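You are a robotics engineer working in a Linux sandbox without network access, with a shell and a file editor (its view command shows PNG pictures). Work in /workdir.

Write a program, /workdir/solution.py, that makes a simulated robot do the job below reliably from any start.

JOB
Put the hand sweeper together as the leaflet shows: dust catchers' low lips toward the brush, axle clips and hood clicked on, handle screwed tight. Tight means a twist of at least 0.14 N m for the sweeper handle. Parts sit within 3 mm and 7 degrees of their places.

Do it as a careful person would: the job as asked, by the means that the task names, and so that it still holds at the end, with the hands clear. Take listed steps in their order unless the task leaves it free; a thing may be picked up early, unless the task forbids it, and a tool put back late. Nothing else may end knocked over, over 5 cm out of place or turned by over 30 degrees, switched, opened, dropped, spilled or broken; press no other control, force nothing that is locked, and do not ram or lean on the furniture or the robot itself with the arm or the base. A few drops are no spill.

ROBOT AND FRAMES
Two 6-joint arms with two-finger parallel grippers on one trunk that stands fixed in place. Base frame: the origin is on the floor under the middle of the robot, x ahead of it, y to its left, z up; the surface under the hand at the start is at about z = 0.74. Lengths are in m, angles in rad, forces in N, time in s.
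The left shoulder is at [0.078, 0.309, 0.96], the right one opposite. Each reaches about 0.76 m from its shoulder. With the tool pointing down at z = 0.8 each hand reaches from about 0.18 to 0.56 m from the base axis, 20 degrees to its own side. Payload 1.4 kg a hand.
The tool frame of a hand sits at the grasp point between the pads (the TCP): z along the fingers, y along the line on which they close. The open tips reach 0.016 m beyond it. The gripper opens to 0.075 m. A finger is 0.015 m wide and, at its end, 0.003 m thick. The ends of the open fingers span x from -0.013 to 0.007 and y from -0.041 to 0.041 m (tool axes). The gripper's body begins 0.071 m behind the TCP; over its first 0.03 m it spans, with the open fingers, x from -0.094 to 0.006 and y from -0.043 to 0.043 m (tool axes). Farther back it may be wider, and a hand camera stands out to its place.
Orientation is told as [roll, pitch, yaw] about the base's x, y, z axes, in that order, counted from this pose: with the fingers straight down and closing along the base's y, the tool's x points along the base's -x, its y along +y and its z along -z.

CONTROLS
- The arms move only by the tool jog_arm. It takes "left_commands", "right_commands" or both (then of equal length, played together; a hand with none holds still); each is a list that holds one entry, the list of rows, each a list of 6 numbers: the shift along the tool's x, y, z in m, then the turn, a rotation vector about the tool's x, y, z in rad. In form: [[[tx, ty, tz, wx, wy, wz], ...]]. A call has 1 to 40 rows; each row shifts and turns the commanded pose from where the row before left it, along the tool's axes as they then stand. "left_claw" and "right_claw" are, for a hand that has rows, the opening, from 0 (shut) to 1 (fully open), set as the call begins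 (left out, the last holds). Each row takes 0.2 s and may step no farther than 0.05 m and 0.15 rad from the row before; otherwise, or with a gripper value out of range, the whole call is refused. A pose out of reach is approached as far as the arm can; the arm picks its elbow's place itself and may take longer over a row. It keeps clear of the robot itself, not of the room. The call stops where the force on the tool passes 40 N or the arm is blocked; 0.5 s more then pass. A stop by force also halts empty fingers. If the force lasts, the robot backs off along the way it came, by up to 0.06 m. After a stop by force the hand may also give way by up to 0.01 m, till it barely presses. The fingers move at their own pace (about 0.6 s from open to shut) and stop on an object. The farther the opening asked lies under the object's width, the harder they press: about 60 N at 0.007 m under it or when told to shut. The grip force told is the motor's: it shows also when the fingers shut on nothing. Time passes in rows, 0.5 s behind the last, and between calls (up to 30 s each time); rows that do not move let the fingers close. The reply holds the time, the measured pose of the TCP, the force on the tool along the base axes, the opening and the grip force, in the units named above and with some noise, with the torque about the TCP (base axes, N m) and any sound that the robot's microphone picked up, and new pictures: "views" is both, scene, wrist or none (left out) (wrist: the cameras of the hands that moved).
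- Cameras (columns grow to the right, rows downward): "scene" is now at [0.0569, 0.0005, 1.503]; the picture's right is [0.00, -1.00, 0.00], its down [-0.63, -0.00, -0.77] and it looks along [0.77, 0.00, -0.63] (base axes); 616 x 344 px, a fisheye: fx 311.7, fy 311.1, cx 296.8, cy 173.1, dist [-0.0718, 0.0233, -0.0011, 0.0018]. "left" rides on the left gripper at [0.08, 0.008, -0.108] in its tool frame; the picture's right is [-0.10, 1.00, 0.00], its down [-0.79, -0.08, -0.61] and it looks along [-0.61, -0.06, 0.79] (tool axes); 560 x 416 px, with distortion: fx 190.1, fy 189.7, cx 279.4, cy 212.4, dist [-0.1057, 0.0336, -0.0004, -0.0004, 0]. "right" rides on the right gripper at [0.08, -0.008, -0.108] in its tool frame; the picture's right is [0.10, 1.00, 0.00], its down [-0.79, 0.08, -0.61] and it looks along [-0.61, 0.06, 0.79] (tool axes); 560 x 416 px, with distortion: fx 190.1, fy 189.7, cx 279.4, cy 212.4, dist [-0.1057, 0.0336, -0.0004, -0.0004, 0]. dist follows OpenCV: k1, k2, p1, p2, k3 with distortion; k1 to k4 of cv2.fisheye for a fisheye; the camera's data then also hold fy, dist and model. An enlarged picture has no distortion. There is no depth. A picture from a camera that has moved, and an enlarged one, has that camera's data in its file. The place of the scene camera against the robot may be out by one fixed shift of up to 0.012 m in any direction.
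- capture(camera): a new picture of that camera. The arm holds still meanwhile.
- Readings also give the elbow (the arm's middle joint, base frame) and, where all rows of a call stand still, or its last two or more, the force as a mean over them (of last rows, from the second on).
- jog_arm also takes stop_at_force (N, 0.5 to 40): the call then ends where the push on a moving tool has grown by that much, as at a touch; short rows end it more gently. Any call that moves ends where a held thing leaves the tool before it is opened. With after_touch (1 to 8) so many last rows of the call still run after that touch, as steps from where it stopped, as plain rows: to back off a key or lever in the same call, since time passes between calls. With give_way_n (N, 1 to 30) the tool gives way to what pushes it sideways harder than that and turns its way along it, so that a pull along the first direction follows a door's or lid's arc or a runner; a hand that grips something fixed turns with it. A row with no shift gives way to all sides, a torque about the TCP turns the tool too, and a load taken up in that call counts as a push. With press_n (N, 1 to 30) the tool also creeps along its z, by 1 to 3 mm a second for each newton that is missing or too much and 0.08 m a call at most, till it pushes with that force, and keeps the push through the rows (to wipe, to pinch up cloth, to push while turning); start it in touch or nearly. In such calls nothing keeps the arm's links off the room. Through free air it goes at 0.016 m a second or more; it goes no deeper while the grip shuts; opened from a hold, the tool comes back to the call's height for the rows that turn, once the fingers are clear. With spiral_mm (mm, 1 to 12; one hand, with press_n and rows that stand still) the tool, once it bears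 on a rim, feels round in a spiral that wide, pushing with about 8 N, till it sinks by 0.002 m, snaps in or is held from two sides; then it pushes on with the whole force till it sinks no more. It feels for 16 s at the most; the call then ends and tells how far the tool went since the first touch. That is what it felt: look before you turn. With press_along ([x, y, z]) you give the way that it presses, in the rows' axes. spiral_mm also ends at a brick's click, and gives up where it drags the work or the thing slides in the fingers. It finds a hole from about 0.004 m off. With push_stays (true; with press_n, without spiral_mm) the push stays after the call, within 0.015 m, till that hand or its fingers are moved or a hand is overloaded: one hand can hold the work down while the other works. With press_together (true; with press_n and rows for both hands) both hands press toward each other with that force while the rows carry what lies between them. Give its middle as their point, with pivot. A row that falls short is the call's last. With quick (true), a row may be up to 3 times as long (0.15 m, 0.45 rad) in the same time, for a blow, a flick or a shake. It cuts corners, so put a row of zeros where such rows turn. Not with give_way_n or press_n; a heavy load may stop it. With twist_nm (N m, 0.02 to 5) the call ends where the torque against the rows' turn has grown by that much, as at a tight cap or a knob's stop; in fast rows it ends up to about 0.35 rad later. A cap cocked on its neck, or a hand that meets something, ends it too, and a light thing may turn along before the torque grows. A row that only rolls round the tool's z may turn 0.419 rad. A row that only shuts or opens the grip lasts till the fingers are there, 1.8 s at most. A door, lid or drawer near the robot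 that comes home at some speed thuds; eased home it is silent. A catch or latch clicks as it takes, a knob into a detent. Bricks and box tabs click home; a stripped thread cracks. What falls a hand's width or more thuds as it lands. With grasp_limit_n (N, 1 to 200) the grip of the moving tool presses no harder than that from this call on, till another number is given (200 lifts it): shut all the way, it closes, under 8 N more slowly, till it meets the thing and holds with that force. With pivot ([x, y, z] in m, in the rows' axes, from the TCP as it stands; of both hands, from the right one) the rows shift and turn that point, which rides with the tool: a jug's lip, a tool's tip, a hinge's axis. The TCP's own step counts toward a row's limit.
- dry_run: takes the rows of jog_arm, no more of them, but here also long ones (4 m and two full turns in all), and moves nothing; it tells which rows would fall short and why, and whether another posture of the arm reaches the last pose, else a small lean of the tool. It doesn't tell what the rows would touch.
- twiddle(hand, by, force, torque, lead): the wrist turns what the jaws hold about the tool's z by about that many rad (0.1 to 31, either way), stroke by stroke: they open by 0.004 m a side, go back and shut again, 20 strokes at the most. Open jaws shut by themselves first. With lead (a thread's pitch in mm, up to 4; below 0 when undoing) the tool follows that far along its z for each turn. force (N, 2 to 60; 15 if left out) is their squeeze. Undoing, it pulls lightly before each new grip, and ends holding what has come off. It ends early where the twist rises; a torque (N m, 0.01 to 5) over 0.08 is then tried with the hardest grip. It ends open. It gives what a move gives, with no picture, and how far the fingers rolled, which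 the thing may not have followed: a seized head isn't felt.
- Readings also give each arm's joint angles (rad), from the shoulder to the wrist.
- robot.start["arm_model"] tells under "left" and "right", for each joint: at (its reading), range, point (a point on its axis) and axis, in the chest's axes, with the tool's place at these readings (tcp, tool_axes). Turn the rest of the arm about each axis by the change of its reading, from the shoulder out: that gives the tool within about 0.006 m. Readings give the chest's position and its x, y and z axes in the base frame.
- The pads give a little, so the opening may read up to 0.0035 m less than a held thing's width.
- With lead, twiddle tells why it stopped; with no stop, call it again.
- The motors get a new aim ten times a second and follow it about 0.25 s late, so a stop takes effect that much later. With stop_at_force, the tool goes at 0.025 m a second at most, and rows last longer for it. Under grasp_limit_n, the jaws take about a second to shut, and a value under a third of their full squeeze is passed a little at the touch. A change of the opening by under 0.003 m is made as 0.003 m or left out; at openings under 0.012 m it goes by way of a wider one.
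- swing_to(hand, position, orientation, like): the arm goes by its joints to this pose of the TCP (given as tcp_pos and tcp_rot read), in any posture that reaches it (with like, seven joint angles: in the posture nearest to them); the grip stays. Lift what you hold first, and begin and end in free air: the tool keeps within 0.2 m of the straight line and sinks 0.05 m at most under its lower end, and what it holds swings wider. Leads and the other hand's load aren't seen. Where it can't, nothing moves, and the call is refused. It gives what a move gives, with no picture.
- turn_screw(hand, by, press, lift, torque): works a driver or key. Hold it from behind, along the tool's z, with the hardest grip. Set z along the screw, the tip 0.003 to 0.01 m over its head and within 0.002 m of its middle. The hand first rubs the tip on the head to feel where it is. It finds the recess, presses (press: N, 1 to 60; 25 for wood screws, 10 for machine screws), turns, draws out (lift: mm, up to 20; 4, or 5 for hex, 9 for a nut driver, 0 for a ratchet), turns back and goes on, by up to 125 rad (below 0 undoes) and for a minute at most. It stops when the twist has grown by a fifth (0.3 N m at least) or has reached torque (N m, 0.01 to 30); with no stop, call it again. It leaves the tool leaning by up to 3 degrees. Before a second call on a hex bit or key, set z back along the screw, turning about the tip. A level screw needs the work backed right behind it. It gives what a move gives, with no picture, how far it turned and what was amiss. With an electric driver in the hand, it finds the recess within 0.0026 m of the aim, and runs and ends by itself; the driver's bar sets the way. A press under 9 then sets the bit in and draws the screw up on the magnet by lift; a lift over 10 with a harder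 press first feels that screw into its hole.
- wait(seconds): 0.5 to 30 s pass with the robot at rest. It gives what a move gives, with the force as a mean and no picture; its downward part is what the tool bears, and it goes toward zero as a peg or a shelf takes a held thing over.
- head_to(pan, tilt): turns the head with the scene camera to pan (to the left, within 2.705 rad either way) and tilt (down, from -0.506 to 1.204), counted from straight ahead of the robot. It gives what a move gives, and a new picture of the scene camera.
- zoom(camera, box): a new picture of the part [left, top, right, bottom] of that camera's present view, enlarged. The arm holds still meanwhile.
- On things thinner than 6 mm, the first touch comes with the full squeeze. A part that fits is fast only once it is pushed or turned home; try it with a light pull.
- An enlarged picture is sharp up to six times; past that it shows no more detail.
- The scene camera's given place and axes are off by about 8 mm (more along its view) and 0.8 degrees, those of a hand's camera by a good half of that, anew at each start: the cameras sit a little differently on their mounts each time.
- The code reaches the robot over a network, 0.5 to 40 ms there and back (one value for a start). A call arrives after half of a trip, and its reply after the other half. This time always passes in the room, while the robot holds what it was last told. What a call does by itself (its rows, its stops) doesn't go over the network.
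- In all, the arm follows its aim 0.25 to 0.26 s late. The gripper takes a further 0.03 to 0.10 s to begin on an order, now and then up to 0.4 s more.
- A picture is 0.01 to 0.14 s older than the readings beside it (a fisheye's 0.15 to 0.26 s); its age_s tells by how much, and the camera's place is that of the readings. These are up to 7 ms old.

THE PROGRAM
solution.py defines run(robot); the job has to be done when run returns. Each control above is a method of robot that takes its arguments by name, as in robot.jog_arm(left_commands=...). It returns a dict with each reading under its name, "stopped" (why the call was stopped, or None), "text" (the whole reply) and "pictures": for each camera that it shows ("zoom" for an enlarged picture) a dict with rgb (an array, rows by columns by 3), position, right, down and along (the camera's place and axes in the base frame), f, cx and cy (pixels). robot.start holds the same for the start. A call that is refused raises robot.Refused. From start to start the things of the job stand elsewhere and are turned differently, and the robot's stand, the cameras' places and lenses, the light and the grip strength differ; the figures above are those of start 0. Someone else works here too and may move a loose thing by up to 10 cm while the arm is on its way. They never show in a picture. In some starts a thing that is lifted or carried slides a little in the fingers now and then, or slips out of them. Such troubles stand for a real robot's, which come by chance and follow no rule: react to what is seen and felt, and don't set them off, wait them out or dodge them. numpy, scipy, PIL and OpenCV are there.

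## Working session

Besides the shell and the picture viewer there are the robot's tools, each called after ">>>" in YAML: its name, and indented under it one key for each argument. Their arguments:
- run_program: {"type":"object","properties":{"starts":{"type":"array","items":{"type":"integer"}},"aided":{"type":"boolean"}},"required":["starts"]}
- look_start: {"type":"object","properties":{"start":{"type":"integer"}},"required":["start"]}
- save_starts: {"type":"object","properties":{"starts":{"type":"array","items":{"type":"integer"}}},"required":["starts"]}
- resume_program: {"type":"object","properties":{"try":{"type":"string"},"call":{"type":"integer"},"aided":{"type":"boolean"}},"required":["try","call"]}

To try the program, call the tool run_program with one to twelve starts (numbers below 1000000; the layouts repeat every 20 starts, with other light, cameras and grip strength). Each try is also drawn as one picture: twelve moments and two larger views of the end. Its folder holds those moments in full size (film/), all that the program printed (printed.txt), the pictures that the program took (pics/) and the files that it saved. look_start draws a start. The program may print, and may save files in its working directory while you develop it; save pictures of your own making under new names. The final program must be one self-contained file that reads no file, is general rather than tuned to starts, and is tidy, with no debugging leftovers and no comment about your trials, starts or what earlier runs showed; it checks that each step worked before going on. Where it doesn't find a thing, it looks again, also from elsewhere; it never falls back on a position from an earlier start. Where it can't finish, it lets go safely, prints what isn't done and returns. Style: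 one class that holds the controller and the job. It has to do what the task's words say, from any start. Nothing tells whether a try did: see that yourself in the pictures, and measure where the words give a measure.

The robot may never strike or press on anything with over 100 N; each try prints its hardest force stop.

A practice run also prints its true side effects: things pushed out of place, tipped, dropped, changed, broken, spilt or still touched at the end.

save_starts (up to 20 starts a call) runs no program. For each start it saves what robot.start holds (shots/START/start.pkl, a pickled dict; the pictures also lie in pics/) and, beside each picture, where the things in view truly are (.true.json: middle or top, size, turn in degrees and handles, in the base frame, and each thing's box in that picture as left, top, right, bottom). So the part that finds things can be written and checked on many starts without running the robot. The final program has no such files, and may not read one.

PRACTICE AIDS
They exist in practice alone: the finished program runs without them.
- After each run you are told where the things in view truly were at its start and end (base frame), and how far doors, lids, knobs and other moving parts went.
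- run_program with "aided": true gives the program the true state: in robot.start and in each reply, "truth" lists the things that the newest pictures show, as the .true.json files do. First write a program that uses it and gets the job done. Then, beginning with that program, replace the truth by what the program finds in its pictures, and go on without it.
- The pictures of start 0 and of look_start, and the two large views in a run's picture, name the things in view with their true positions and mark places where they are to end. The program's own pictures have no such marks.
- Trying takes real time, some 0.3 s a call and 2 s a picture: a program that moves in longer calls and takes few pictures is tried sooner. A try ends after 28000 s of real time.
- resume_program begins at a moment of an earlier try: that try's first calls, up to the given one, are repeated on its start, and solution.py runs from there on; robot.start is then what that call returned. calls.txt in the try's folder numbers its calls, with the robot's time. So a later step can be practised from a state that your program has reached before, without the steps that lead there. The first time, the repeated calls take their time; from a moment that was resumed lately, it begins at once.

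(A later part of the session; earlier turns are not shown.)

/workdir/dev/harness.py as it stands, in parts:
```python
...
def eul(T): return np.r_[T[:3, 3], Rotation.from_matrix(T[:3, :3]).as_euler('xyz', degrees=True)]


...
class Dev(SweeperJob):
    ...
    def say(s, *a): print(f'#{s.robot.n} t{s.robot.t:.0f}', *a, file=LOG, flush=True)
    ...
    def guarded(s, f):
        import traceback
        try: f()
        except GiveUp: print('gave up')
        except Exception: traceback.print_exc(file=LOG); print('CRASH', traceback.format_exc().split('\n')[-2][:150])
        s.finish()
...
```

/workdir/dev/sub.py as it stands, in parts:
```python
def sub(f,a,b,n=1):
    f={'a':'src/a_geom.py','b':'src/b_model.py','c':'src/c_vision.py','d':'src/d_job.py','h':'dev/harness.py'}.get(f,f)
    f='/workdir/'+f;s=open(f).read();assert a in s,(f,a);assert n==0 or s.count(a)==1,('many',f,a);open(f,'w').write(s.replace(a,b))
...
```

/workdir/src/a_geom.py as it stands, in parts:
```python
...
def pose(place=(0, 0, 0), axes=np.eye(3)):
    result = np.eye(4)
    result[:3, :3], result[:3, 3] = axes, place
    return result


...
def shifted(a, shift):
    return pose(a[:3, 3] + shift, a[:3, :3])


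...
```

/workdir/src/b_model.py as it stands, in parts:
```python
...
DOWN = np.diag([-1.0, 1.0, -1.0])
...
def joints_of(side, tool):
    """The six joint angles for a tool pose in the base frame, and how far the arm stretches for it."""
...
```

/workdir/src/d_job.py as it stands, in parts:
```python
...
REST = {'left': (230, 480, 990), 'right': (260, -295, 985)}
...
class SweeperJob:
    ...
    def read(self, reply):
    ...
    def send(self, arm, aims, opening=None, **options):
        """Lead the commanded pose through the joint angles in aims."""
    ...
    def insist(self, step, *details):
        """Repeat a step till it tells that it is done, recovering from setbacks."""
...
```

```bash
cd /workdir && cat dev/harness.py dev/off.py dev/why.py dev/sub.py dev/t1.py dev/t2.py mk.sh dev/go.sh dev/sum.sh dev/lg.sh; nproc; ls runs | tail -40
```

```text
# ================= development harness
import os, pickle, sys, time
np.set_printoptions(precision=2, suppress=True, linewidth=200)
KINDS = {k.name: k for k in (WHEEL, ROLLER, CLIP, CATCHER, COMB, HOOD, HANDLE)}


def draw(view, bodies, others=(), sc=1, spacing=4, im=None, col=(0, 255, 0)):
    if im is None:
        im = (255 * (view.rgb / 255) ** .7).astype(np.uint8)
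        im = np.ascontiguousarray(cv2.resize(im, None, fx=sc, fy=sc, interpolation=cv2.INTER_CUBIC)[:, :, ::-1])
    if bodies:
        s = edge_samples(view, bodies, list(others), spacing, most=6000)
        for u in s.pixels: cv2.circle(im, tuple(((u + .5) * sc * 16 - 8).astype(int)), 8, col, -1, cv2.LINE_8, 4)
    return im


class Counted:
    KNOWN = None
    def __init__(s, robot, n=0):
        s._r, s.n, s.start, s.Refused, s.t, s.trace = robot, n, robot.start, robot.Refused, 0, []
        s.truth = robot.start.get('truth')
    def __getattr__(s, name):
        def call(**kw):
            s.n += 1
            r = getattr(s._r, name)(**kw)
            s.t = r.get('time_s', s.t)
            s.truth = r.get('truth') or s.truth
            s.last = r
            odd = {k: v for k, v in r.items() if v and k not in ('text', 'pictures', 'truth', 'time_s') and not k.startswith(('left', 'right', 'chest', 'head'))}
            extra = [l for l in r.get('text', '').split('\n') if l.strip() and not l.startswith(('left', 'right', 'chest', 'head', 'time_s', 'heard'))]
            extra = [l for l in extra if not l.startswith(('mean', 'stopped'))]
            if extra and name not in ('zoom', 'capture', 'head_to'): print(f'      #{s.n} {name} TEXT', extra, file=LOG)
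            if odd: print(f'      #{s.n} {name}', odd, file=LOG)
            return r
        return call


class Saver(pickle.Pickler):
    def persistent_id(s, o):
        for k in KINDS.values():
            if o is k: return ('kind', k.name)
            if o is k.form: return ('form', k.name)
            if type(o) is SimpleNamespace and hasattr(o, 'way') and any(h is o for h in k.holds):
                for i, h in enumerate(k.holds):
                    if h is o: return ('hold', k.name, i)
            if type(o) is np.ndarray and o.shape == (4, 4):
                for i, g in enumerate(k.goals):
                    if g is o: return ('goal', k.name, i)


class Loader(pickle.Unpickler):
    def persistent_load(s, p):
        k = KINDS[p[1]]
        return k if p[0] == 'kind' else k.form if p[0] == 'form' else k.holds[p[2]] if p[0] == 'hold' else k.goals[p[2]]


def eul(T): return np.r_[T[:3, 3], Rotation.from_matrix(T[:3, :3]).as_euler('xyz', degrees=True)]


class GiveUp(Exception): pass


class Dev(SweeperJob):
    pending = None
    def __init__(s, robot, resume=None):
        os.makedirs('ov', exist_ok=True); os.makedirs('ck', exist_ok=True)
        if resume:
            s.__dict__.update(Loader(open(resume, 'rb')).load())
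            s.ground.form, s.frame.form = board_shape(), frame_shape()
            for a in s.arms: a.__dict__.setdefault('push', 0); a.__dict__.setdefault('unsure', False); a.__dict__.setdefault('unseen', 0)
            for p in s.parts: p.failed = collections.Counter()
            s.robot = Counted(robot, int(os.path.basename(resume)[:-4]))
        else:
            super().__init__(Counted(robot))
            for a in s.arms: a.lens.rgb = None
    def say(s, *a): print(f'#{s.robot.n} t{s.robot.t:.0f}', *a, file=LOG, flush=True)
    def checkpoint(s, tag=''):
        s.flush()
        Saver(open(f'ck/{s.robot.n}.pkl', 'wb')).dump({k: v for k, v in s.__dict__.items() if k not in ('robot', 'pending')})
        s.say('== checkpoint', tag)
    def flush(s):
        if s.pending:
            n, v = s.pending; s.pending = None
            B = s.bodies(); H = s.hands()
            im = draw(v, B[:2], B[2:] + H, sc=1.3, spacing=7)
            im = draw(v, B[2:], B[:2] + H, sc=1.3, im=im, col=(255, 0, 255))
            im = draw(v, H, B, sc=1.3, im=im, col=(255, 255, 0), spacing=7)
            cv2.putText(im, str(n), (4, 18), 0, .6, (255, 255, 255), 2)
            cv2.imwrite(f'ov/{n:04d}.jpg', im, [1, 88])
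            pickle.dump(dict(view=SimpleNamespace(**{**vars(v), 'hidden_by': [], 'rgb': cv2.imencode('.jpg', v.rgb.astype(np.uint8), [1, 97])[1]}), hands=[(a.opening, s.where(a)) for a in s.arms], frame=s.frame.pose,
                             parts=[(p.kind.name, p.pose) for p in s.parts]), open(f'ov/{n:04d}.pkl', 'wb'))
    def picture(s, *a, **k):
        s.flush(); v = super().picture(*a, **k); s.pending = (s.robot.n, v); return v
    def send(s, arm, aims, opening=None, **k):
        s.flush()
        try: super().send(arm, aims, opening, **k)
        finally:
            s.robot.trace.append((s.robot.n, arm.side, len(aims), arm.goal, arm.joints, arm.lead, arm.lags, joints_of(arm.side, arm.aim)[0], arm.force, arm.opening, s.robot.last.get(arm.side + '_wrist_torque')))
            if VERBOSE > 1: s.say('   send', arm.side, len(aims), 'op', round(arm.opening, 1), 'miss', gap(tool_of(arm.side, arm.goal), tool_of(arm.side, arm.joints)), 'F', arm.force)
    def find_mount(s, arm):
        f = super().find_mount(arm); s.pending = None
        s.say('mount', arm.side, round(f.share, 2), f.count, screw_of(inverse(arm.told_mount) @ arm.mount))
    def look(s, arm, *a, **k):
        FITS.clear(); b = s.where(arm); v = super().look(arm, *a, **k)
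        if VERBOSE: s.say(' look', arm.side, FITS, 'at', s.where(arm)[:3, 3], 'surprise', gap(b, s.where(arm)))
        return v
    def refit(s, view, part, *a):
        FITS.clear(); b = part.pose; r = super().refit(view, part, *a)
        if VERBOSE: s.say('  refit', part.kind.name, FITS, eul(part.pose), 'by', gap(b, part.pose))
        return r
    def find_again(s, view, part):
        FITS.clear(); b = part.pose
        try: super().find_again(view, part)
        finally: s.say('  find', part.kind.name, FITS, None if part.pose is None else eul(part.pose))
    def refit_frame(s, view):
        super().refit_frame(view)
        if VERBOSE: s.say('  frame', eul(s.frame.pose))
    def refit_load(s, view, arm, *a):
        FITS.clear(); b = arm.load.pose; r = super().refit_load(view, arm, *a)
        if VERBOSE: s.say('  load', FITS, 'in frame', eul(inverse(s.frame.pose) @ arm.load.pose), 'by', gap(b, arm.load.pose), 'op', round(arm.opening, 1))
        return r
    def pick(s, arm, part, hold):
        s.say('PICK', arm.side, part.kind.name, eul(part.pose), 'tool', eul(part.pose @ hold.tool @ pose(axes=DOWN))[3:])
        return super().pick(arm, part, hold)
    def let_go(s, arm, *a):
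        if arm.load: s.say(' LET GO at', eul(inverse(s.frame.pose) @ arm.load.pose), 'F', arm.force)
        super().let_go(arm, *a)
    def plan(s, part, goal):
        t = time.process_time(); r = super().plan(part, goal)
        s.say('plan', part.kind.name, r and (round(r.cost, 1), r.first.arm.side, r.then, eul(r.place)), 'cpu', round(time.process_time() - t, 1)); return r
    def recover(s):
        s.flush(); s.checkpoint('recover'); super().recover()
    def insist(s, step, *d):
        def logged(*d):
            try: return step(*d)
            except Setback as e:
                s.say('SETBACK', e); s.setbacks = getattr(s, 'setbacks', 0) + 1
                if s.setbacks > MAXSET: raise GiveUp()
                raise
        super().insist(logged, *d); s.checkpoint(d[0].name if d and hasattr(d[0], 'name') else '')
    def spot_missing(s, views):
        lost = [p for p in s.parts if p.pose is None]; FITS.clear(); super().spot_missing(views)
        s.say('spotted', [(p.kind.name, None if p.pose is None else eul(p.pose)) for p in lost])
    def swing(s, arm, tool, yaws, pace):
        super().swing(arm, tool, yaws, pace); s.say(' swing', arm.side, yaws[0], yaws[-1], 'twist', arm.twist, 'F', arm.force, 'op', round(arm.opening, 1), s.robot.last[arm.side + '_finger_force'])
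    def press(s, arm):
        global VERBOSE
        s.say(' PRESS from', eul(inverse(s.frame.pose) @ arm.load.pose)); n = len(s.robot.trace)
        try: return super().press(arm)
        finally: s.say(' pressed', [t[8].round().tolist() for t in s.robot.trace[n:]], eul(inverse(s.frame.pose) @ arm.load.pose))
    def sink(s, arm, place):
        r = super().sink(arm, place)
        if not r: s.say(' CAUGHT', arm.load.kind.name)
        return r
    def check_seat(s, view, part):
        FITS.clear()
        try: super().check_seat(view, part)
        finally: s.say('  seat', part.kind.name, FITS[:4])
    def jiggle(s, arm):
        b = eul(inverse(s.frame.pose) @ arm.load.pose); super().jiggle(arm)
        s.say(' JIGGLE', arm.load.kind.name, b, '->', eul(inverse(s.frame.pose) @ arm.load.pose), 'F', arm.force)
    def grip(s, arm, part, hold, place):
        s.say(' GRIP miss', screw_of(inverse(place @ hold.tool) @ s.where(arm))); super().grip(arm, part, hold, place)
    def guarded(s, f):
        import traceback
        try: f()
        except GiveUp: print('gave up')
        except Exception: traceback.print_exc(file=LOG); print('CRASH', traceback.format_exc().split('\n')[-2][:150])
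        s.finish()
    def finish(s):
        s.flush(); pickle.dump(s.robot.trace, open('trace.pkl', 'wb'))
        s.say('cpu', round(time.process_time()), 'offsets', [np.degrees(a.offsets) for a in s.arms], 'board', eul(s.board), 'lags', [(a.lags * 1e3).round().tolist() for a in s.arms])


FITS = []
LOG = open('log.txt', 'a')
VERBOSE = 1
MAXSET = 4
_wide = wide_fit
_fp = fit_part
def fit_part(view, kind, place, *a):
    f = _fp(view, kind, place, *a)
    if sys._getframe(1).f_code.co_name == 'hand_over': print('      handover fit', round(f.share, 2), f.count, screw_of(inverse(place) @ f.pose), file=LOG)
    return f
def wide_fit(*a, **k):
    f = _wide(*a, **k); FITS.append((round(float(f.share), 2), f.count)); return f
# offline access to the job: exec this, then j=job('runs/..../ck/N.pkl')
import glob,os,sys,json
os.chdir('/tmp')
for f in sorted(glob.glob('/workdir/src/*.py'))+['/workdir/dev/harness.py']:exec(open(f).read())
os.chdir('/workdir');LOG=sys.stdout
def job(ck):
    os.chdir('/tmp');j=Dev(SimpleNamespace(start={},Refused=Exception),'/workdir/'+ck);os.chdir('/workdir');return j
def load_pic(f):
    from PIL import Image
    p=json.load(open(f[:-4]+'.json'));p['rgb']=np.array(Image.open(f).convert('RGB'));return p
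def true_board(s):
    s%=20
    return np.array([422 if s in(3,10,12,13,15,17,19) else 522 if s in(2,18) else 472,98 if s in(7,10,11,13,15,16,19) else 148,749.])
def load_view(run,n):
    d=pickle.load(open(f'/workdir/runs/{run}/ov/{n:04d}.pkl','rb'))
    if 'view' in d:
        v=d['view'];v.rgb=cv2.imdecode(v.rgb,1).astype(np.float32)
    else:
        k=sorted(glob.glob(f'/workdir/runs/{run}/ov/*.pkl')).index(f'/workdir/runs/{run}/ov/{n:04d}.pkl')
        f=[f for f in sorted(glob.glob(f'/workdir/runs/{run}/pics/*.png')) if int(os.path.basename(f)[:3]) not in(0,3,8,10)][k]
        v=view_of(load_pic(f));v.pose=d['pose']
    v.hidden_by=[(hand_shape(round(o,1)),T) for o,T in d['hands']]
    v.bodies=[(board_shape(),pose()),(frame_shape(),d['frame'])]+[(KINDS[k].form,T) for k,T in d['parts'] if T is not None]
    v.parts=d['parts'];v.tools=[T for o,T in d['hands']]
    return v
def matched(v,form,T,B,name,size=(600,600),pad=15):
    s=edge_samples(v,[(form,T)],B+v.hidden_by,4.0);o,st=edge_candidates(v,s,3)
    ok=((np.abs(o)<1.2)&(st>0.3)).any(1)
    px=pixels_of(v,carry(T,form.dots));lo=np.maximum(px.min(0)-pad,0).astype(int);hi=np.minimum(px.max(0)+pad,v.size).astype(int)
    sc=min(size[0]/(hi-lo)[0],size[1]/(hi-lo)[1])
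    im=draw(v,[],sc=sc)
    for u,k,w in zip(s.pixels,ok,s.weight):cv2.circle(im,tuple(((u+.5)*sc*16-8).astype(int)),int(8+20*w),(0,200,0) if k else (0,0,255),-1,cv2.LINE_AA,4)
    cv2.imwrite(name,im[int(lo[1]*sc):int(hi[1]*sc),int(lo[0]*sc):int(hi[0]*sc)]);return name
def hcat(files,out='/tmp/m.jpg'):
    ims=[cv2.imread(f) for f in files];h=max(i.shape[0] for i in ims)
    cv2.imwrite(out,np.hstack([np.pad(i,((0,h-i.shape[0]),(0,4),(0,0))) for i in ims]))
def why(j,part,place,pairs,top=8):
    rows=[];bodies=j.bodies(part)+[(SURROUNDINGS,pose())]
    for arm,hold in pairs:
        tool=place@hold.tool
        strain=max(j.strain(arm,shifted(tool,up*Z)) for up in (0,30))
        down=(place[:3,:3]@hold.way)[2]
        if down>-0.3:continue
        c,r=hand_balls(round(hold.width+JAW_PLAY))
        room=clearance(bodies,carry(tool,c[~TIPS]),r[~TIPS],8);tips=clearance(bodies,carry(tool,c[TIPS])+3*Z,r[TIPS],8)
        q,st=joints_of(arm.side,j.board@tool)
        rows.append((max(strain-5,0)+max(1.5-room,0)+max(1.8-tips,0),arm.side[0],[i for i,h in enumerate(part.kind.holds) if h is hold],hold.width,'strain',round(strain,1),'room',round(room,1),'tips',round(tips,1),'st',round(st),q.round(1)))
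    for r in sorted(rows,key=lambda r:r[0])[:top]:print('  ',*r[1:])
def sub(f,a,b,n=1):
    f={'a':'src/a_geom.py','b':'src/b_model.py','c':'src/c_vision.py','d':'src/d_job.py','h':'dev/harness.py'}.get(f,f)
    f='/workdir/'+f;s=open(f).read();assert a in s,(f,a);assert n==0 or s.count(a)==1,('many',f,a);open(f,'w').write(s.replace(a,b))
def cut(f,a,b,new=''):
    f='/workdir/'+{'a':'src/a_geom.py','b':'src/b_model.py','c':'src/c_vision.py','d':'src/d_job.py','h':'dev/harness.py'}.get(f,f)
    s=open(f).read();i=s.index(a);j=s.index(b,i) if b else len(s);open(f,'w').write(s[:i]+new+s[j:])
def run(robot):
    j=Dev(robot);j.guarded(j.run)
def run(robot):
    j=Dev(robot,'/workdir/runs/018_start0/ck/264.pkl')
    try:
        for k in (WHEEL,ROLLER,CLIP,CATCHER,COMB,HOOD):
            for g in k.goals:
                if not any(p.goal is g for p in j.parts):j.fit_in(k,g);j.checkpoint(k.name)
    finally:j.finish()
#!/bin/sh
cd /workdir; cat src/*.py dev/harness.py dev/$1.py > solution.py; python3 -c "import ast;ast.parse(open('solution.py').read())"; python3 -m pyflakes solution.py 2>/dev/null | grep -i undefined
#!/bin/sh
# go.sh run ck : continue the job from a checkpoint
cd /workdir; cat > dev/t2.py <<F
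def run(robot):
    j=Dev(robot,'/workdir/runs/$1/ck/$2.pkl');j.setbacks=0
    def f():
        ${3:-pass}
        j.assemble()
        for a in j.arms:j.park(a)
    j.guarded(f)
F
./mk.sh t2
#!/bin/sh
for d in /workdir/runs/$1*; do echo "== $(basename $d)"; grep "SETBACK\|CAUGHT\|JIGGLE\|'stopped'\|thud\|crack\|rror\|TEXT" $d/log.txt | sed 's/array//g; s/  */ /g; s/\[ /[/g' | cut -c1-${2:-130} | head -${3:-25}; grep -v '^ \|^$' $d/printed.txt | tail -1 | cut -c1-200; done
#!/bin/sh
# lg.sh RUN_start [from to] [width]
awk -v a=${2:-0} -v b=${3:-99999} '{n=$1; sub("#","",n); if(n+0>=a && n+0<=b) print}' /workdir/runs/$1/log.txt | sed 's/array//g; s/np.float64//g; s/  */ /g; s/\[ /[/g' | cut -c1-${4:-170}
2
008_start2
008_start3
008_start8
009_start0
010_start0
011_start0
012_start0
012_start2
013_start0
014_start0
015_start0
016_start0
017_start0
018_start0
019_start0
020_start0
021_start0
022_start0
023_start0
024_start0
025_start0
026_start0
027_start0
027_start1
027_start2
027_start3
028_start1
028_start10
028_start11
028_start12
028_start2
028_start3
028_start4
028_start5
028_start6
028_start7
028_start8
028_start9
029_start10
030_start10
```

```bash
cd /workdir && python3 - <<'E'
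exec(open('dev/sub.py').read())
sub('h',"""and not k.startswith(('left', 'right', 'chest', 'head'))}""","""and not k.startswith(('left_', 'right_', 'chest', 'head'))}""")
E
cat > dev/t6.py <<'E'
def run(robot):
    j=Dev(robot)
    def f():
        j.insist(j.get_ready)
        if abs(j.board[0,3]-422)<15 and abs(j.board[1,3]-98)<15: return
        arm=j.left
        def probe(tag):
            res=[]
            for sgn in (1,-1,1,-1):
                q=joints_of(arm.side,arm.aim)[0]
                j.send(arm,[q+sgn*0.06,q+sgn*0.03,q,q,q])
                res.append((joints_of(arm.side,arm.told)[0]-q)*1e3)
            j.say(tag,np.mean(res,0),np.array(res).round(1).tolist())
        probe('before')
        # fall short on purpose
        r=j.robot.jog_arm(left_commands=[[[-0.045,0,0,0,0,0]]*14]);j.read(r)
        j.say('short',r['text'][:900]);j.say(sorted(r.keys()))
        j.say('told',eul(arm.told),'asked',eul(arm.aim@pose((-45*14,0,0))),'from',eul(arm.aim))
        arm.aim=arm.told
        j.send(arm,[joints_of(arm.side,shifted(arm.aim,(-100,0,0)))[0]])
        probe('after short')
        T=pose(REST['left'],DOWN)
        r=j.robot.swing_to(hand='left',position=list(T[:3,3]/1000),orientation=[0,0,0]);j.read(r)
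        j.say('swing',r['text'][:600]);arm.aim=T
        probe('after swing')
    j.guarded(f)
E
./mk.sh t6
```

```text
(no output)
```

>>> run_program:
  starts: [13,14,15,16,17,18,19,20]

```text
start 13: the program ran to its end; ended at 29 s after 9 calls; force stops 0; side effects: none; picture: runs/031_start13/film.png
truly, at the start (base frame, m): brush roller middle [0.302, -0.167, 0.769], turned 0.0 degrees; sweeper wheel middle [0.311, 0.188, 0.769], turned 0.0 degrees; sweeper wheel middle [0.312, 0.128, 0.769], turned 0.0 degrees; sweeper wheel middle [0.312, 0.068, 0.769], turned 0.0 degrees; sweeper wheel middle [0.312, 0.008, 0.769], turned 0.0 degrees; brush comb middle [0.367, -0.167, 0.769], turned -90.0 degrees; brush comb middle [0.407, -0.167, 0.769], turned -90.0 degrees; dust catcher middle [0.293, 0.391, 0.772], turned 83.0 degrees; dust catcher middle [0.372, 0.373, 0.772], turned -90.0 degrees; axle clip middle [0.457, -0.147, 0.768], turned 0.0 degrees; axle clip middle [0.541, -0.124, 0.753], turned -160.0 degrees; sweeper hood middle [0.537, 0.445, 0.775], turned -81.0 degrees; sweeper handle middle [0.547, -0.267, 0.82], turned -90.0 degrees; sweeper work board middle [0.422, 0.098, 0.756], turned -90.0 degrees; sweeper frame middle [0.462, 0.098, 0.766], turned -90.0 degrees; hand sweeper leaflet middle [0.72, -0.172, 0.873], turned -89.0 degrees
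truly, at the end (base frame, m): brush roller middle [0.302, -0.167, 0.769], turned 0.0 degrees; sweeper wheel middle [0.311, 0.188, 0.769], turned 0.0 degrees; sweeper wheel middle [0.312, 0.128, 0.769], turned 0.0 degrees; sweeper wheel middle [0.312, 0.068, 0.769], turned 0.0 degrees; sweeper wheel middle [0.312, 0.008, 0.769], turned 0.0 degrees; brush comb middle [0.367, -0.167, 0.769], turned -90.0 degrees; brush comb middle [0.407, -0.167, 0.769], turned -90.0 degrees; dust catcher middle [0.293, 0.391, 0.772], turned 83.0 degrees; dust catcher middle [0.372, 0.373, 0.772], turned -90.0 degrees; axle clip middle [0.457, -0.147, 0.768], turned 0.0 degrees; axle clip middle [0.541, -0.124, 0.753], turned -160.0 degrees; sweeper hood middle [0.537, 0.445, 0.775], turned -81.0 degrees; sweeper handle middle [0.547, -0.267, 0.82], turned -90.0 degrees

start 14: the program ran to its end; ended at 51 s after 24 calls; force stops 0; side effects: none; picture: runs/031_start14/film.png
truly, at the start (base frame, m): brush roller middle [0.352, -0.117, 0.769], turned 0.0 degrees; sweeper wheel middle [0.362, 0.238, 0.769], turned 0.0 degrees; sweeper wheel middle [0.362, 0.178, 0.769], turned 0.0 degrees; sweeper wheel middle [0.362, 0.118, 0.769], turned 0.0 degrees; sweeper wheel middle [0.362, 0.058, 0.769], turned 0.0 degrees; brush comb middle [0.417, -0.117, 0.769], turned -90.0 degrees; brush comb middle [0.457, -0.117, 0.769], turned -90.0 degrees; dust catcher middle [0.323, 0.364, 0.772], turned 69.0 degrees; dust catcher middle [0.422, 0.423, 0.772], turned -90.0 degrees; axle clip middle [0.525, -0.048, 0.759], turned 17.0 degrees; axle clip middle [0.615, -0.058, 0.753], turned 2.0 degrees; sweeper hood middle [0.542, 0.484, 0.777], turned 88.0 degrees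; sweeper handle middle [0.597, -0.217, 0.82], turned -90.0 degrees; sweeper work board middle [0.472, 0.148, 0.756], turned -90.0 degrees; sweeper frame middle [0.512, 0.148, 0.766], turned -90.0 degrees
truly, at the end (base frame, m): brush roller middle [0.352, -0.117, 0.769], turned 0.0 degrees; sweeper wheel middle [0.362, 0.238, 0.769], turned 0.0 degrees; sweeper wheel middle [0.362, 0.178, 0.769], turned 0.0 degrees; sweeper wheel middle [0.362, 0.118, 0.769], turned 0.0 degrees; sweeper wheel middle [0.362, 0.058, 0.769], turned 0.0 degrees; brush comb middle [0.417, -0.117, 0.769], turned -90.0 degrees; brush comb middle [0.457, -0.117, 0.769], turned -90.0 degrees; dust catcher middle [0.323, 0.364, 0.772], turned 69.0 degrees; dust catcher middle [0.422, 0.423, 0.772], turned -90.0 degrees; axle clip middle [0.525, -0.048, 0.759], turned 17.0 degrees; axle clip middle [0.615, -0.058, 0.753], turned 2.0 degrees; sweeper hood middle [0.542, 0.484, 0.777], turned 88.0 degrees; sweeper handle middle [0.597, -0.217, 0.82], turned -90.0 degrees

start 15: the program ran to its end; ended at 26 s after 9 calls; force stops 0; side effects: none; picture: runs/031_start15/film.png
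truly, at the start (base frame, m): brush roller middle [0.302, -0.167, 0.769], turned 0.0 degrees; sweeper wheel middle [0.311, 0.188, 0.769], turned 0.0 degrees; sweeper wheel middle [0.312, 0.128, 0.769], turned 0.0 degrees; sweeper wheel middle [0.312, 0.068, 0.769], turned 0.0 degrees; sweeper wheel middle [0.312, 0.008, 0.769], turned 0.0 degrees; brush comb middle [0.367, -0.167, 0.769], turned -90.0 degrees; brush comb middle [0.407, -0.167, 0.769], turned -90.0 degrees; dust catcher middle [0.255, 0.306, 0.771], turned -84.0 degrees; dust catcher middle [0.372, 0.373, 0.772], turned -90.0 degrees; axle clip middle [0.569, -0.132, 0.753], turned 175.0 degrees; axle clip middle [0.484, -0.105, 0.757], turned -176.0 degrees; sweeper hood middle [0.494, 0.373, 0.777], turned -90.0 degrees; sweeper handle middle [0.547, -0.267, 0.82], turned -90.0 degrees; sweeper work board middle [0.422, 0.098, 0.756], turned -90.0 degrees; sweeper frame middle [0.462, 0.098, 0.766], turned -90.0 degrees
truly, at the end (base frame, m): brush roller middle [0.302, -0.167, 0.769], turned 0.0 degrees; sweeper wheel middle [0.311, 0.188, 0.769], turned 0.0 degrees; sweeper wheel middle [0.312, 0.128, 0.769], turned 0.0 degrees; sweeper wheel middle [0.312, 0.068, 0.769], turned 0.0 degrees; sweeper wheel middle [0.312, 0.008, 0.769], turned 0.0 degrees; brush comb middle [0.367, -0.167, 0.769], turned -90.0 degrees; brush comb middle [0.407, -0.167, 0.769], turned -90.0 degrees; dust catcher middle [0.255, 0.306, 0.771], turned -84.0 degrees; dust catcher middle [0.372, 0.373, 0.772], turned -90.0 degrees; axle clip middle [0.569, -0.132, 0.753], turned 175.0 degrees; axle clip middle [0.484, -0.105, 0.757], turned -176.0 degrees; sweeper hood middle [0.494, 0.373, 0.777], turned -90.0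 degrees; sweeper handle middle [0.547, -0.267, 0.82], turned -90.0 degrees

start 16: the program ran to its end; ended at 51 s after 24 calls; force stops 0; side effects: none; picture: runs/031_start16/film.png
truly, at the start (base frame, m): brush roller middle [0.352, -0.167, 0.769], turned 0.0 degrees; sweeper wheel middle [0.362, 0.188, 0.769], turned 0.0 degrees; sweeper wheel middle [0.362, 0.128, 0.769], turned 0.0 degrees; sweeper wheel middle [0.362, 0.068, 0.769], turned 0.0 degrees; sweeper wheel middle [0.362, 0.008, 0.769], turned 0.0 degrees; brush comb middle [0.417, -0.167, 0.769], turned -90.0 degrees; brush comb middle [0.457, -0.167, 0.769], turned -90.0 degrees; dust catcher middle [0.35, 0.373, 0.772], turned -90.0 degrees; dust catcher middle [0.422, 0.373, 0.772], turned -90.0 degrees; axle clip middle [0.482, -0.042, 0.753], turned -89.0 degrees; axle clip middle [0.541, -0.134, 0.753], turned -60.0 degrees; sweeper hood middle [0.587, 0.429, 0.777], turned 16.0 degrees; sweeper handle middle [0.597, -0.267, 0.82], turned -90.0 degrees; sweeper work board middle [0.472, 0.098, 0.756], turned -90.0 degrees; sweeper frame middle [0.512, 0.098, 0.766], turned -90.0 degrees
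truly, at the end (base frame, m): brush roller middle [0.352, -0.167, 0.769], turned 0.0 degrees; sweeper wheel middle [0.362, 0.188, 0.769], turned 0.0 degrees; sweeper wheel middle [0.362, 0.128, 0.769], turned 0.0 degrees; sweeper wheel middle [0.362, 0.068, 0.769], turned 0.0 degrees; sweeper wheel middle [0.362, 0.008, 0.769], turned 0.0 degrees; brush comb middle [0.417, -0.167, 0.769], turned -90.0 degrees; brush comb middle [0.457, -0.167, 0.769], turned -90.0 degrees; dust catcher middle [0.35, 0.373, 0.772], turned -90.0 degrees; dust catcher middle [0.422, 0.373, 0.772], turned -90.0 degrees; axle clip middle [0.482, -0.042, 0.753], turned -89.0 degrees; axle clip middle [0.541, -0.134, 0.753], turned -60.0 degrees; sweeper hood middle [0.587, 0.429, 0.777], turned 16.0 degrees; sweeper handle middle [0.597, -0.267, 0.82], turned -90.0 degrees

start 17: the program ran to its end; ended at 53 s after 24 calls; force stops 0; side effects: none; picture: runs/031_start17/film.png
truly, at the start (base frame, m): brush roller middle [0.302, -0.117, 0.769], turned 0.0 degrees; sweeper wheel middle [0.312, 0.238, 0.769], turned 0.0 degrees; sweeper wheel middle [0.312, 0.178, 0.769], turned 0.0 degrees; sweeper wheel middle [0.312, 0.118, 0.769], turned 0.0 degrees; sweeper wheel middle [0.312, 0.058, 0.769], turned 0.0 degrees; brush comb middle [0.367, -0.117, 0.769], turned -90.0 degrees; brush comb middle [0.407, -0.117, 0.769], turned -90.0 degrees; dust catcher middle [0.255, 0.5, 0.771], turned -105.0 degrees; dust catcher middle [0.372, 0.423, 0.772], turned -90.0 degrees; axle clip middle [0.48, -0.13, 0.753], turned 31.0 degrees; axle clip middle [0.507, -0.097, 0.768], turned 0.0 degrees; sweeper hood middle [0.494, 0.423, 0.777], turned -90.0 degrees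; sweeper handle middle [0.547, -0.217, 0.82], turned -90.0 degrees; sweeper work board middle [0.422, 0.148, 0.756], turned -90.0 degrees; sweeper frame middle [0.462, 0.148, 0.766], turned -90.0 degrees; hand sweeper leaflet middle [0.745, -0.132, 0.873], turned -86.0 degrees
truly, at the end (base frame, m): brush roller middle [0.302, -0.117, 0.769], turned 0.0 degrees; sweeper wheel middle [0.312, 0.238, 0.769], turned 0.0 degrees; sweeper wheel middle [0.312, 0.178, 0.769], turned 0.0 degrees; sweeper wheel middle [0.312, 0.118, 0.769], turned 0.0 degrees; sweeper wheel middle [0.312, 0.058, 0.769], turned 0.0 degrees; brush comb middle [0.367, -0.117, 0.769], turned -90.0 degrees; brush comb middle [0.407, -0.117, 0.769], turned -90.0 degrees; dust catcher middle [0.255, 0.5, 0.771], turned -105.0 degrees; dust catcher middle [0.372, 0.423, 0.772], turned -90.0 degrees; axle clip middle [0.48, -0.13, 0.753], turned 31.0 degrees; axle clip middle [0.507, -0.097, 0.768], turned 0.0 degrees; sweeper hood middle [0.494, 0.423, 0.777], turned -90.0 degrees; sweeper handle middle [0.547, -0.217, 0.82], turned -90.0 degrees

start 18: the program ran to its end; ended at 52 s after 24 calls; force stops 0; side effects: none; picture: runs/031_start18/film.png
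truly, at the start (base frame, m): brush roller middle [0.402, -0.117, 0.769], turned 0.0 degrees; sweeper wheel middle [0.412, 0.238, 0.769], turned 0.0 degrees; sweeper wheel middle [0.412, 0.178, 0.769], turned 0.0 degrees; sweeper wheel middle [0.412, 0.118, 0.769], turned 0.0 degrees; sweeper wheel middle [0.412, 0.058, 0.769], turned 0.0 degrees; brush comb middle [0.467, -0.117, 0.769], turned -90.0 degrees; brush comb middle [0.507, -0.117, 0.769], turned -90.0 degrees; dust catcher middle [0.374, 0.493, 0.772], turned -108.0 degrees; dust catcher middle [0.472, 0.423, 0.772], turned -90.0 degrees; axle clip middle [0.684, -0.043, 0.752], turned 8.0 degrees; axle clip middle [0.607, -0.097, 0.768], turned 0.0 degrees; sweeper hood middle [0.594, 0.423, 0.777], turned -90.0 degrees; sweeper handle middle [0.647, -0.217, 0.82], turned -90.0 degrees; sweeper work board middle [0.522, 0.148, 0.756], turned -90.0 degrees
truly, at the end (base frame, m): brush roller middle [0.402, -0.117, 0.769], turned 0.0 degrees; sweeper wheel middle [0.412, 0.238, 0.769], turned 0.0 degrees; sweeper wheel middle [0.412, 0.178, 0.769], turned 0.0 degrees; sweeper wheel middle [0.412, 0.118, 0.769], turned 0.0 degrees; sweeper wheel middle [0.412, 0.058, 0.769], turned 0.0 degrees; brush comb middle [0.467, -0.117, 0.769], turned -90.0 degrees; brush comb middle [0.507, -0.117, 0.769], turned -90.0 degrees; dust catcher middle [0.374, 0.493, 0.772], turned -108.0 degrees; dust catcher middle [0.472, 0.423, 0.772], turned -90.0 degrees; axle clip middle [0.684, -0.043, 0.752], turned 8.0 degrees; axle clip middle [0.607, -0.097, 0.768], turned 0.0 degrees; sweeper hood middle [0.594, 0.423, 0.777], turned -90.0 degrees; sweeper handle middle [0.647, -0.217, 0.82], turned -90.0 degrees

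start 19: the program ran to its end; ended at 25 s after 9 calls; force stops 0; side effects: none; picture: runs/031_start19/film.png
truly, at the start (base frame, m): brush roller middle [0.302, -0.167, 0.769], turned 0.0 degrees; sweeper wheel middle [0.312, 0.188, 0.769], turned 0.0 degrees; sweeper wheel middle [0.312, 0.128, 0.769], turned 0.0 degrees; sweeper wheel middle [0.312, 0.068, 0.769], turned 0.0 degrees; sweeper wheel middle [0.312, 0.008, 0.769], turned 0.0 degrees; brush comb middle [0.367, -0.167, 0.769], turned -90.0 degrees; brush comb middle [0.407, -0.167, 0.769], turned -90.0 degrees; dust catcher middle [0.3, 0.373, 0.772], turned -90.0 degrees; dust catcher middle [0.372, 0.373, 0.772], turned -90.0 degrees; axle clip middle [0.457, -0.147, 0.768], turned 0.0 degrees; axle clip middle [0.553, -0.167, 0.753], turned -148.0 degrees; sweeper hood middle [0.519, 0.411, 0.777], turned -83.0 degrees; sweeper handle middle [0.547, -0.267, 0.82], turned -90.0 degrees; sweeper frame middle [0.462, 0.098, 0.766], turned -90.0 degrees; sweeper work board middle [0.422, 0.098, 0.756], turned -90.0 degrees; hand sweeper leaflet middle [0.741, -0.184, 0.873], turned -85.0 degrees
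truly, at the end (base frame, m): brush roller middle [0.302, -0.167, 0.769], turned 0.0 degrees; sweeper wheel middle [0.312, 0.188, 0.769], turned 0.0 degrees; sweeper wheel middle [0.312, 0.128, 0.769], turned 0.0 degrees; sweeper wheel middle [0.312, 0.068, 0.769], turned 0.0 degrees; sweeper wheel middle [0.312, 0.008, 0.769], turned 0.0 degrees; brush comb middle [0.367, -0.167, 0.769], turned -90.0 degrees; brush comb middle [0.407, -0.167, 0.769], turned -90.0 degrees; dust catcher middle [0.3, 0.373, 0.772], turned -90.0 degrees; dust catcher middle [0.372, 0.373, 0.772], turned -90.0 degrees; axle clip middle [0.457, -0.147, 0.768], turned 0.0 degrees; axle clip middle [0.553, -0.167, 0.753], turned -148.0 degrees; sweeper hood middle [0.519, 0.411, 0.777], turned -83.0 degrees; sweeper handle middle [0.547, -0.267, 0.82], turned -90.0 degrees

start 20: the program ran to its end; ended at 49 s after 24 calls; force stops 0; side effects: none; picture: runs/031_start20/film.png
truly, at the start (base frame, m): brush roller middle [0.352, -0.117, 0.769], turned 0.0 degrees; sweeper wheel middle [0.362, 0.238, 0.769], turned 0.0 degrees; sweeper wheel middle [0.362, 0.178, 0.769], turned 0.0 degrees; sweeper wheel middle [0.362, 0.118, 0.769], turned 0.0 degrees; sweeper wheel middle [0.362, 0.058, 0.769], turned 0.0 degrees; brush comb middle [0.417, -0.117, 0.769], turned -90.0 degrees; brush comb middle [0.457, -0.117, 0.769], turned -90.0 degrees; dust catcher middle [0.331, 0.354, 0.772], turned 84.0 degrees; dust catcher middle [0.422, 0.423, 0.772], turned -90.0 degrees; axle clip middle [0.538, -0.096, 0.753], turned -118.0 degrees; axle clip middle [0.604, -0.042, 0.753], turned 2.0 degrees; sweeper hood middle [0.544, 0.423, 0.777], turned -90.0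 degrees; sweeper handle middle [0.597, -0.217, 0.82], turned -90.0 degrees; sweeper work board middle [0.472, 0.148, 0.756], turned -90.0 degrees; sweeper frame middle [0.512, 0.148, 0.766], turned -90.0 degrees
truly, at the end (base frame, m): brush roller middle [0.352, -0.117, 0.769], turned 0.0 degrees; sweeper wheel middle [0.362, 0.238, 0.769], turned 0.0 degrees; sweeper wheel middle [0.362, 0.178, 0.769], turned 0.0 degrees; sweeper wheel middle [0.362, 0.118, 0.769], turned 0.0 degrees; sweeper wheel middle [0.362, 0.058, 0.769], turned 0.0 degrees; brush comb middle [0.417, -0.117, 0.769], turned -90.0 degrees; brush comb middle [0.457, -0.117, 0.769], turned -90.0 degrees; dust catcher middle [0.331, 0.354, 0.772], turned 84.0 degrees; dust catcher middle [0.422, 0.423, 0.772], turned -90.0 degrees; axle clip middle [0.538, -0.096, 0.753], turned -118.0 degrees; axle clip middle [0.604, -0.042, 0.753], turned 2.0 degrees; sweeper hood middle [0.544, 0.423, 0.777], turned -90.0 degrees; sweeper handle middle [0.597, -0.217, 0.82], turned -90.0 degrees
```

```bash
cd /workdir && dev/lg.sh 031_start14 0 99 1200; for s in 16 17 18 20; do grep "before\|after" runs/031_start$s/log.txt | cut -c1-70; done; grep -h spotted runs/031_*/log.txt | sed 's/array//g; s/  */ /g' | cut -c1-400
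```

```text
 #1 jog_arm {"left joints allow a turn about the tool's z of": [1.396, -2.967]}
 #2 jog_arm {"right joints allow a turn about the tool's z of": [2.094, -2.269]}
#5 t6 spotted [('hood', ([69.91, 336.49, 0.15, 0.19, -0.26, -2.05])), ('dust catcher', ([-146.88, 219.74, -5.75, -0.81, -0.89, 158.8 ])), ('dust catcher', ([-49.57, 275.93, -0.57, 0.27, -0.26, 0.15])), ('axle clip', ([132.7 , -206.17, 5.2 , 96.43, 0.05, 91.87])), ('axle clip', ([60.94, -193.36, 6.43, -56.38, -0.18, 107.51]))]
 #6 jog_arm {"left joints allow a turn about the tool's z of": [1.396, -2.967]}
#7 t25 mount left 0.94 192 [3.24 -0.8 2.52 0.03 0.04 0.1 ]
 #8 jog_arm {"right joints allow a turn about the tool's z of": [2.094, -2.269]}
#9 t27 mount right 0.97 182 [-2.48 0.16 -2.65 0.36 0.05 -0.01]
#9 t27 == checkpoint 
 #10 jog_arm {"left joints allow a turn about the tool's z of": [1.396, -2.967]}
 #11 jog_arm {"left joints allow a turn about the tool's z of": [1.396, -2.967]}
 #12 jog_arm {"left joints allow a turn about the tool's z of": [1.396, -2.967]}
 #13 jog_arm {"left joints allow a turn about the tool's z of": [1.396, -2.967]}
#13 t34 before [-0.29 -2.51 4.92 -2.97 -0.44 2.48] [[3.9, 8.3, 10.8, -1.7, 3.5, 7.8], [-4.7, -11.2, -4.6, -7.4, -5.8, -0.8], [4.5, 4.5, 15.0, 4.5, 6.5, 5.4], [-5.0, -11.6, -1.5, -7.3, -6.0, -2.5]]
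 #14 jog_arm {'left hand out of reach, approached as far as the arm can': 'row 4 (row 4: joint 4 at its end (1 is at the shoulder); short by 0.013 m and 0.0 rad)', "left joints allow a turn about the tool's z of": [1.571, -2.618]}
#14 t35 short time_s: 35.2
left_tcp_pos: [0.3954, 0.4804, 0.9854]
left_tcp_rot: [0.002, -0.005, 0.0]
left_ft_force: [-5.3, -1.9, -1.6]
left_wrist_torque: [0.01, -0.02, -0.06]
left_gripper_width: 0.07
left_finger_force: 0.0
left_joint angles: [-0.445, 0.611, 0.0, 1.0, 1.524, 1.571, -0.443]
left_elbow: [0.2149, 0.3739, 1.1762]
left hand out of reach, approached as far as the arm can: row 4 (row 4: joint 4 at its end (1 is at the shoulder); short by 0.013 m and 0.0 rad)
right_tcp_pos: [0.2594, -0.2946, 0.9847]
right_tcp_rot: [-0.002, 0.0, -0.003]
right_ft_force: [1.4, -0.5, 0.8]
right_wrist_torque: [0.02, 0.02, 0.01]
right_gripper_width: 0.07
right_finger_force: 0.1
right_joint angles: [0.023, -0.108, 0.0, 1.909, 1.34, 1.573, 0.026]
right_elbow: [0.051, -0.3001, 1.222]
left joints allow a turn about the tool's z of: [1.571, -2.618]
chest position: [-0.0, 0.0, 0.96]
chest axes: [[1.0, -0.0001, 0.0], [0.00
#14 t35 ['chest axes', 'chest position', 'head pan, tilt', 'left hand out of reach, approached as far as the arm can', "left joints allow a turn about the tool's z of", 'left_elbow', 'left_finger_force', 'left_ft_force', 'left_gripper_width', 'left_joint angles', 'left_tcp_pos', 'left_tcp_rot', 'left_wrist_torque', 'pictures', 'right_elbow', 'right_finger_force', 'right_ft_force', 'right_gripper_width', 'right_joint angles', 'right_tcp_pos', 'right_tcp_rot', 'right_wrist_torque', 'stopped', 'text', 'time_s']
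#14 t35 told [395.4 480.4 985.4 179.89 0.29 180. ] asked [858.59 484.23 983.18 -179.91 -0.6 -179.86] from [228.63 482.68 989.74 -179.91 -0.6 -179.86]
 #15 jog_arm {"left joints allow a turn about the tool's z of": [1.396, -2.793]}
 #16 jog_arm {"left joints allow a turn about the tool's z of": [1.396, -2.793]}
 #17 jog_arm {"left joints allow a turn about the tool's z of": [1.396, -2.793]}
 #18 jog_arm {"left joints allow a turn about the tool's z of": [1.396, -2.793]}
 #19 jog_arm {"left joints allow a turn about the tool's z of": [1.396, -2.793]}
#19 t43 after short [4.08 14.1 -16.05 10.96 3. -0.36] [[10.7, 32.6, -12.3, 16.3, 7.9, 3.6], [0.0, 6.5, -30.0, 8.3, -0.5, -6.9], [9.0, 23.3, -0.0, 14.6, 7.6, 5.3], [-3.4, -5.9, -21.8, 4.7, -3.1, -3.4]]
#20 t44 swing time_s: 44.0
left_tcp_pos: [0.2333, 0.4796, 0.9907]
left_tcp_rot: [0.0, -0.005, 0.005]
left_ft_force: [1.5, 2.0, 1.4]
left_wrist_torque: [-0.06, -0.03, 0.05]
left_gripper_width: 0.07
left_finger_force: 0.0
left_joint angles: [-0.693, 0.035, 0.0, 1.747, 1.356, 1.567, -0.689]
left_elbow: [0.083, 0.3191, 1.224]
right_tcp_pos: [0.259, -0.2945, 0.9846]
right_tcp_rot: [-0.002, 0.002, -0.002]
right_ft_force: [1.9, -0.5, 1.3]
right_wrist_torque: [0.03, -0.01, 0.0]
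right_gripper_width: 0.07
right_finger_force: 0.0
right_joint angles: [0.023, -0.11, 0.0, 1.911, 1.34, 1.573, 0.026]
right_elbow: [0.051, -
 #21 jog_arm {"left joints allow a turn about the tool's z of": [1.396, -2.967]}
 #22 jog_arm {"left joints allow a turn about the tool's z of": [1.396, -2.967]}
 #23 jog_arm {"left joints allow a turn about the tool's z of": [1.396, -2.967]}
 #24 jog_arm {"left joints allow a turn about the tool's z of": [1.396, -2.967]}
#24 t51 after swing [-3.6 -0.61 -0.38 2.28 -0.09 3.78] [[2.4, 12.5, 7.2, 4.4, 6.9, 9.8], [-8.3, -12.0, -5.0, -7.7, -6.4, -3.5], [-1.9, 8.9, 3.0, 12.8, 6.1, 11.1], [-6.6, -11.9, -6.8, -0.3, -6.9, -2.2]]
#24 t51 cpu 19 offsets [([0., 0., 0., 0., 0., 0.]), ([0., 0., 0., 0., 0., 0.])] board [494.57 168.48 749. 0. 0. -0.06] lags [[[-8.0, -11.0, -8.0, -6.0, -6.0, -7.0], [8.0, 10.0, 8.0, 6.0, 6.0, 5.0]], [[-10.0, -12.0, -8.0, -6.0, -6.0, -5.0], [8.0, 11.0, 10.0, 6.0, 6.0, 7.0]]]
#13 t34 before [ 0.41  0.1   0.29 -1.14 -2.74 -1.5 ] [[7.3, 17.1, 3.5,
#19 t43 after short [ -1.13  18.67   1.29 -17.97   2.74   4.3 ] [[4.1,
#24 t51 after swing [-1.88  0.71  2.23 -1.17 -0.22  2.27] [[9.1, 13.6,
#13 t36 before [-2.12  1.55  0.45 -0.44  1.29  1.85] [[2.1, 11.3, 9.1,
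#19 t45 after short [-6.07  4.78  5.15 -2.27  9.13  7.24] [[-2.1, 10.2
#24 t53 after swing [-1.61 -0.88  2.18 -1.08 -0.37  0.52] [[0.5, 5.9, 
#13 t35 before [-2.52 -1.02  5.66 -1.33  0.5   3.24] [[5.2, 9.5, 16.1,
#19 t44 after short [-9.36  1.21  5.84 -0.94 10.51  7.55] [[-10.5, 22.
#24 t52 after swing [ 2.92 -0.79  4.51 -1.08 -0.92 -2.7 ] [[4.3, 12.1,
#13 t32 before [-2.38 -1.38  0.23  1.89  0.12  3.81] [[4.1, 6.5, 4.1, 
#19 t42 after short [-9.47  1.51 -8.7  45.32 13.57  7.19] [[-7.1, 16.5
#24 t49 after swing [-0.91  2.66 -2.9   2.38  1.26  1.36] [[-0.0, 10.5
#5 t6 spotted [('hood', ([113.14, 345.6 , -0.08, -1.46, 2.4 , 8.86])), ('dust catcher', ([-129.12, 293.51, -0.01, -0.17, -0.05, 172.64])), ('dust catcher', ([-49.55, 275.87, -0.74, 0.11, -0.17, -0.03])), ('axle clip', ([ 129.82, -218.46, 5.21, -96.49, 0.02, 109.78])), ('axle clip', ([ 35.66, -245.43, 7.3 , -0.02, 0.02, 89.99]))]
#5 t6 spotted [('hood', ([ 69.91, 336.49, 0.15, 0.19, -0.26, -2.05])), ('dust catcher', ([-146.88, 219.74, -5.75, -0.81, -0.89, 158.8 ])), ('dust catcher', ([-49.57, 275.93, -0.57, 0.27, -0.26, 0.15])), ('axle clip', ([ 132.7 , -206.17, 5.2 , 96.43, 0.05, 91.87])), ('axle clip', ([ 60.94, -193.36, 6.43, -56.38, -0.18, 107.51]))]
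#5 t4 spotted [('hood', ([ 71.87, 275.35, 0.19, -0.2 , 0.38, -179.99])), ('dust catcher', ([-49.71, 275.69, -0.55, 0.21, -0.16, 0.08])), ('dust catcher', ([-159.1 , 208.84, -1.28, 1.98, 17.06, -173.48])), ('axle clip', ([ 158.7 , -231.43, 5.21, -96.5 , 0.02, 84.67])), ('axle clip', ([ 50.83, -204.11, 5.9 , 73.75, -0.74, 95.02]))]
#5 t6 spotted [('hood', ([115.19, 331.53, 0.15, -0.24, 0.02, 106.15])), ('dust catcher', ([-121.64, 276. , -0.99, 0.35, -0.04, 0.18])), ('dust catcher', ([-49.58, 275.75, -0.54, 0.19, -0.21, 0.07])), ('axle clip', ([ 64.2 , -223.27, 5.2 , 96.43, 0.01, 29.77])), ('axle clip', ([ 10.2 , -128.96, 5.2 , -96.46, -0.03, -179.07]))]
#5 t6 spotted [('hood', ([ 71.9 , 275.3 , 0.21, -0.14, 0.45, 179.93])), ('dust catcher', ([-162.08, 352.48, -0.12, 3.5 , -12.47, -15.47])), ('dust catcher', ([-49.31, 276.23, -1.23, 0.19, -0.24, -0.01])), ('axle clip', ([ 49.21, -283.61, 5.2 , 96.48, -0.03, 121.37])), ('axle clip', ([ 85.83, -245.52, 7.3 , -0.03, 0.02, 90.03]))]
#5 t4 spotted [('hood', ([ 71.79, 275.34, 0.14, 0.18, -0.29, 0.01])), ('dust catcher', ([-49.17, 276.12, -1.04, 0.33, -0.44, 0.22])), ('dust catcher', ([-148.09, 345.5 , 0.06, 0.13, -0.03, -17.91])), ('axle clip', ([ 85.8 , -245.4 , 7.38, 0.01, -0.01, 90.03])), ('axle clip', ([ 152.88, -193.14, 5.25, 96.55, 0.07, 98.34]))]
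#5 t4 spotted [('hood', ([ 96.16, 312.48, 0.01, -1.07, 1.89, 6.73])), ('dust catcher', ([-121.78, 275.98, -0.82, 0.32, 0.04, 0.17])), ('dust catcher', ([-49.24, 276.26, -1.44, 0.22, -0.14, 0.06])), ('axle clip', ([ 35.69, -245.54, 7.3 , -0.03, 0.02, 89.98])), ('axle clip', ([ 140.49, -259.04, 5.2 , -96.47, -0.01, 122.48]))]
#5 t4 spotted [('hood', ([ 71.85, 275.44, 0.18, 0.21, -0.29, 0.04])), ('dust catcher', ([-141.27, 206.37, 0.05, -0.12, -0.13, 174.17])), ('dust catcher', ([-49.44, 276.04, -0.78, 0.28, -0.3 , 0.14])), ('axle clip', ([ 121.78, -190.26, 5.19, 96.46, 0.07, 92.24])), ('axle clip', ([ 71.58, -235.15, 5.22, -96.48, -0.02, 151.73]))]
```

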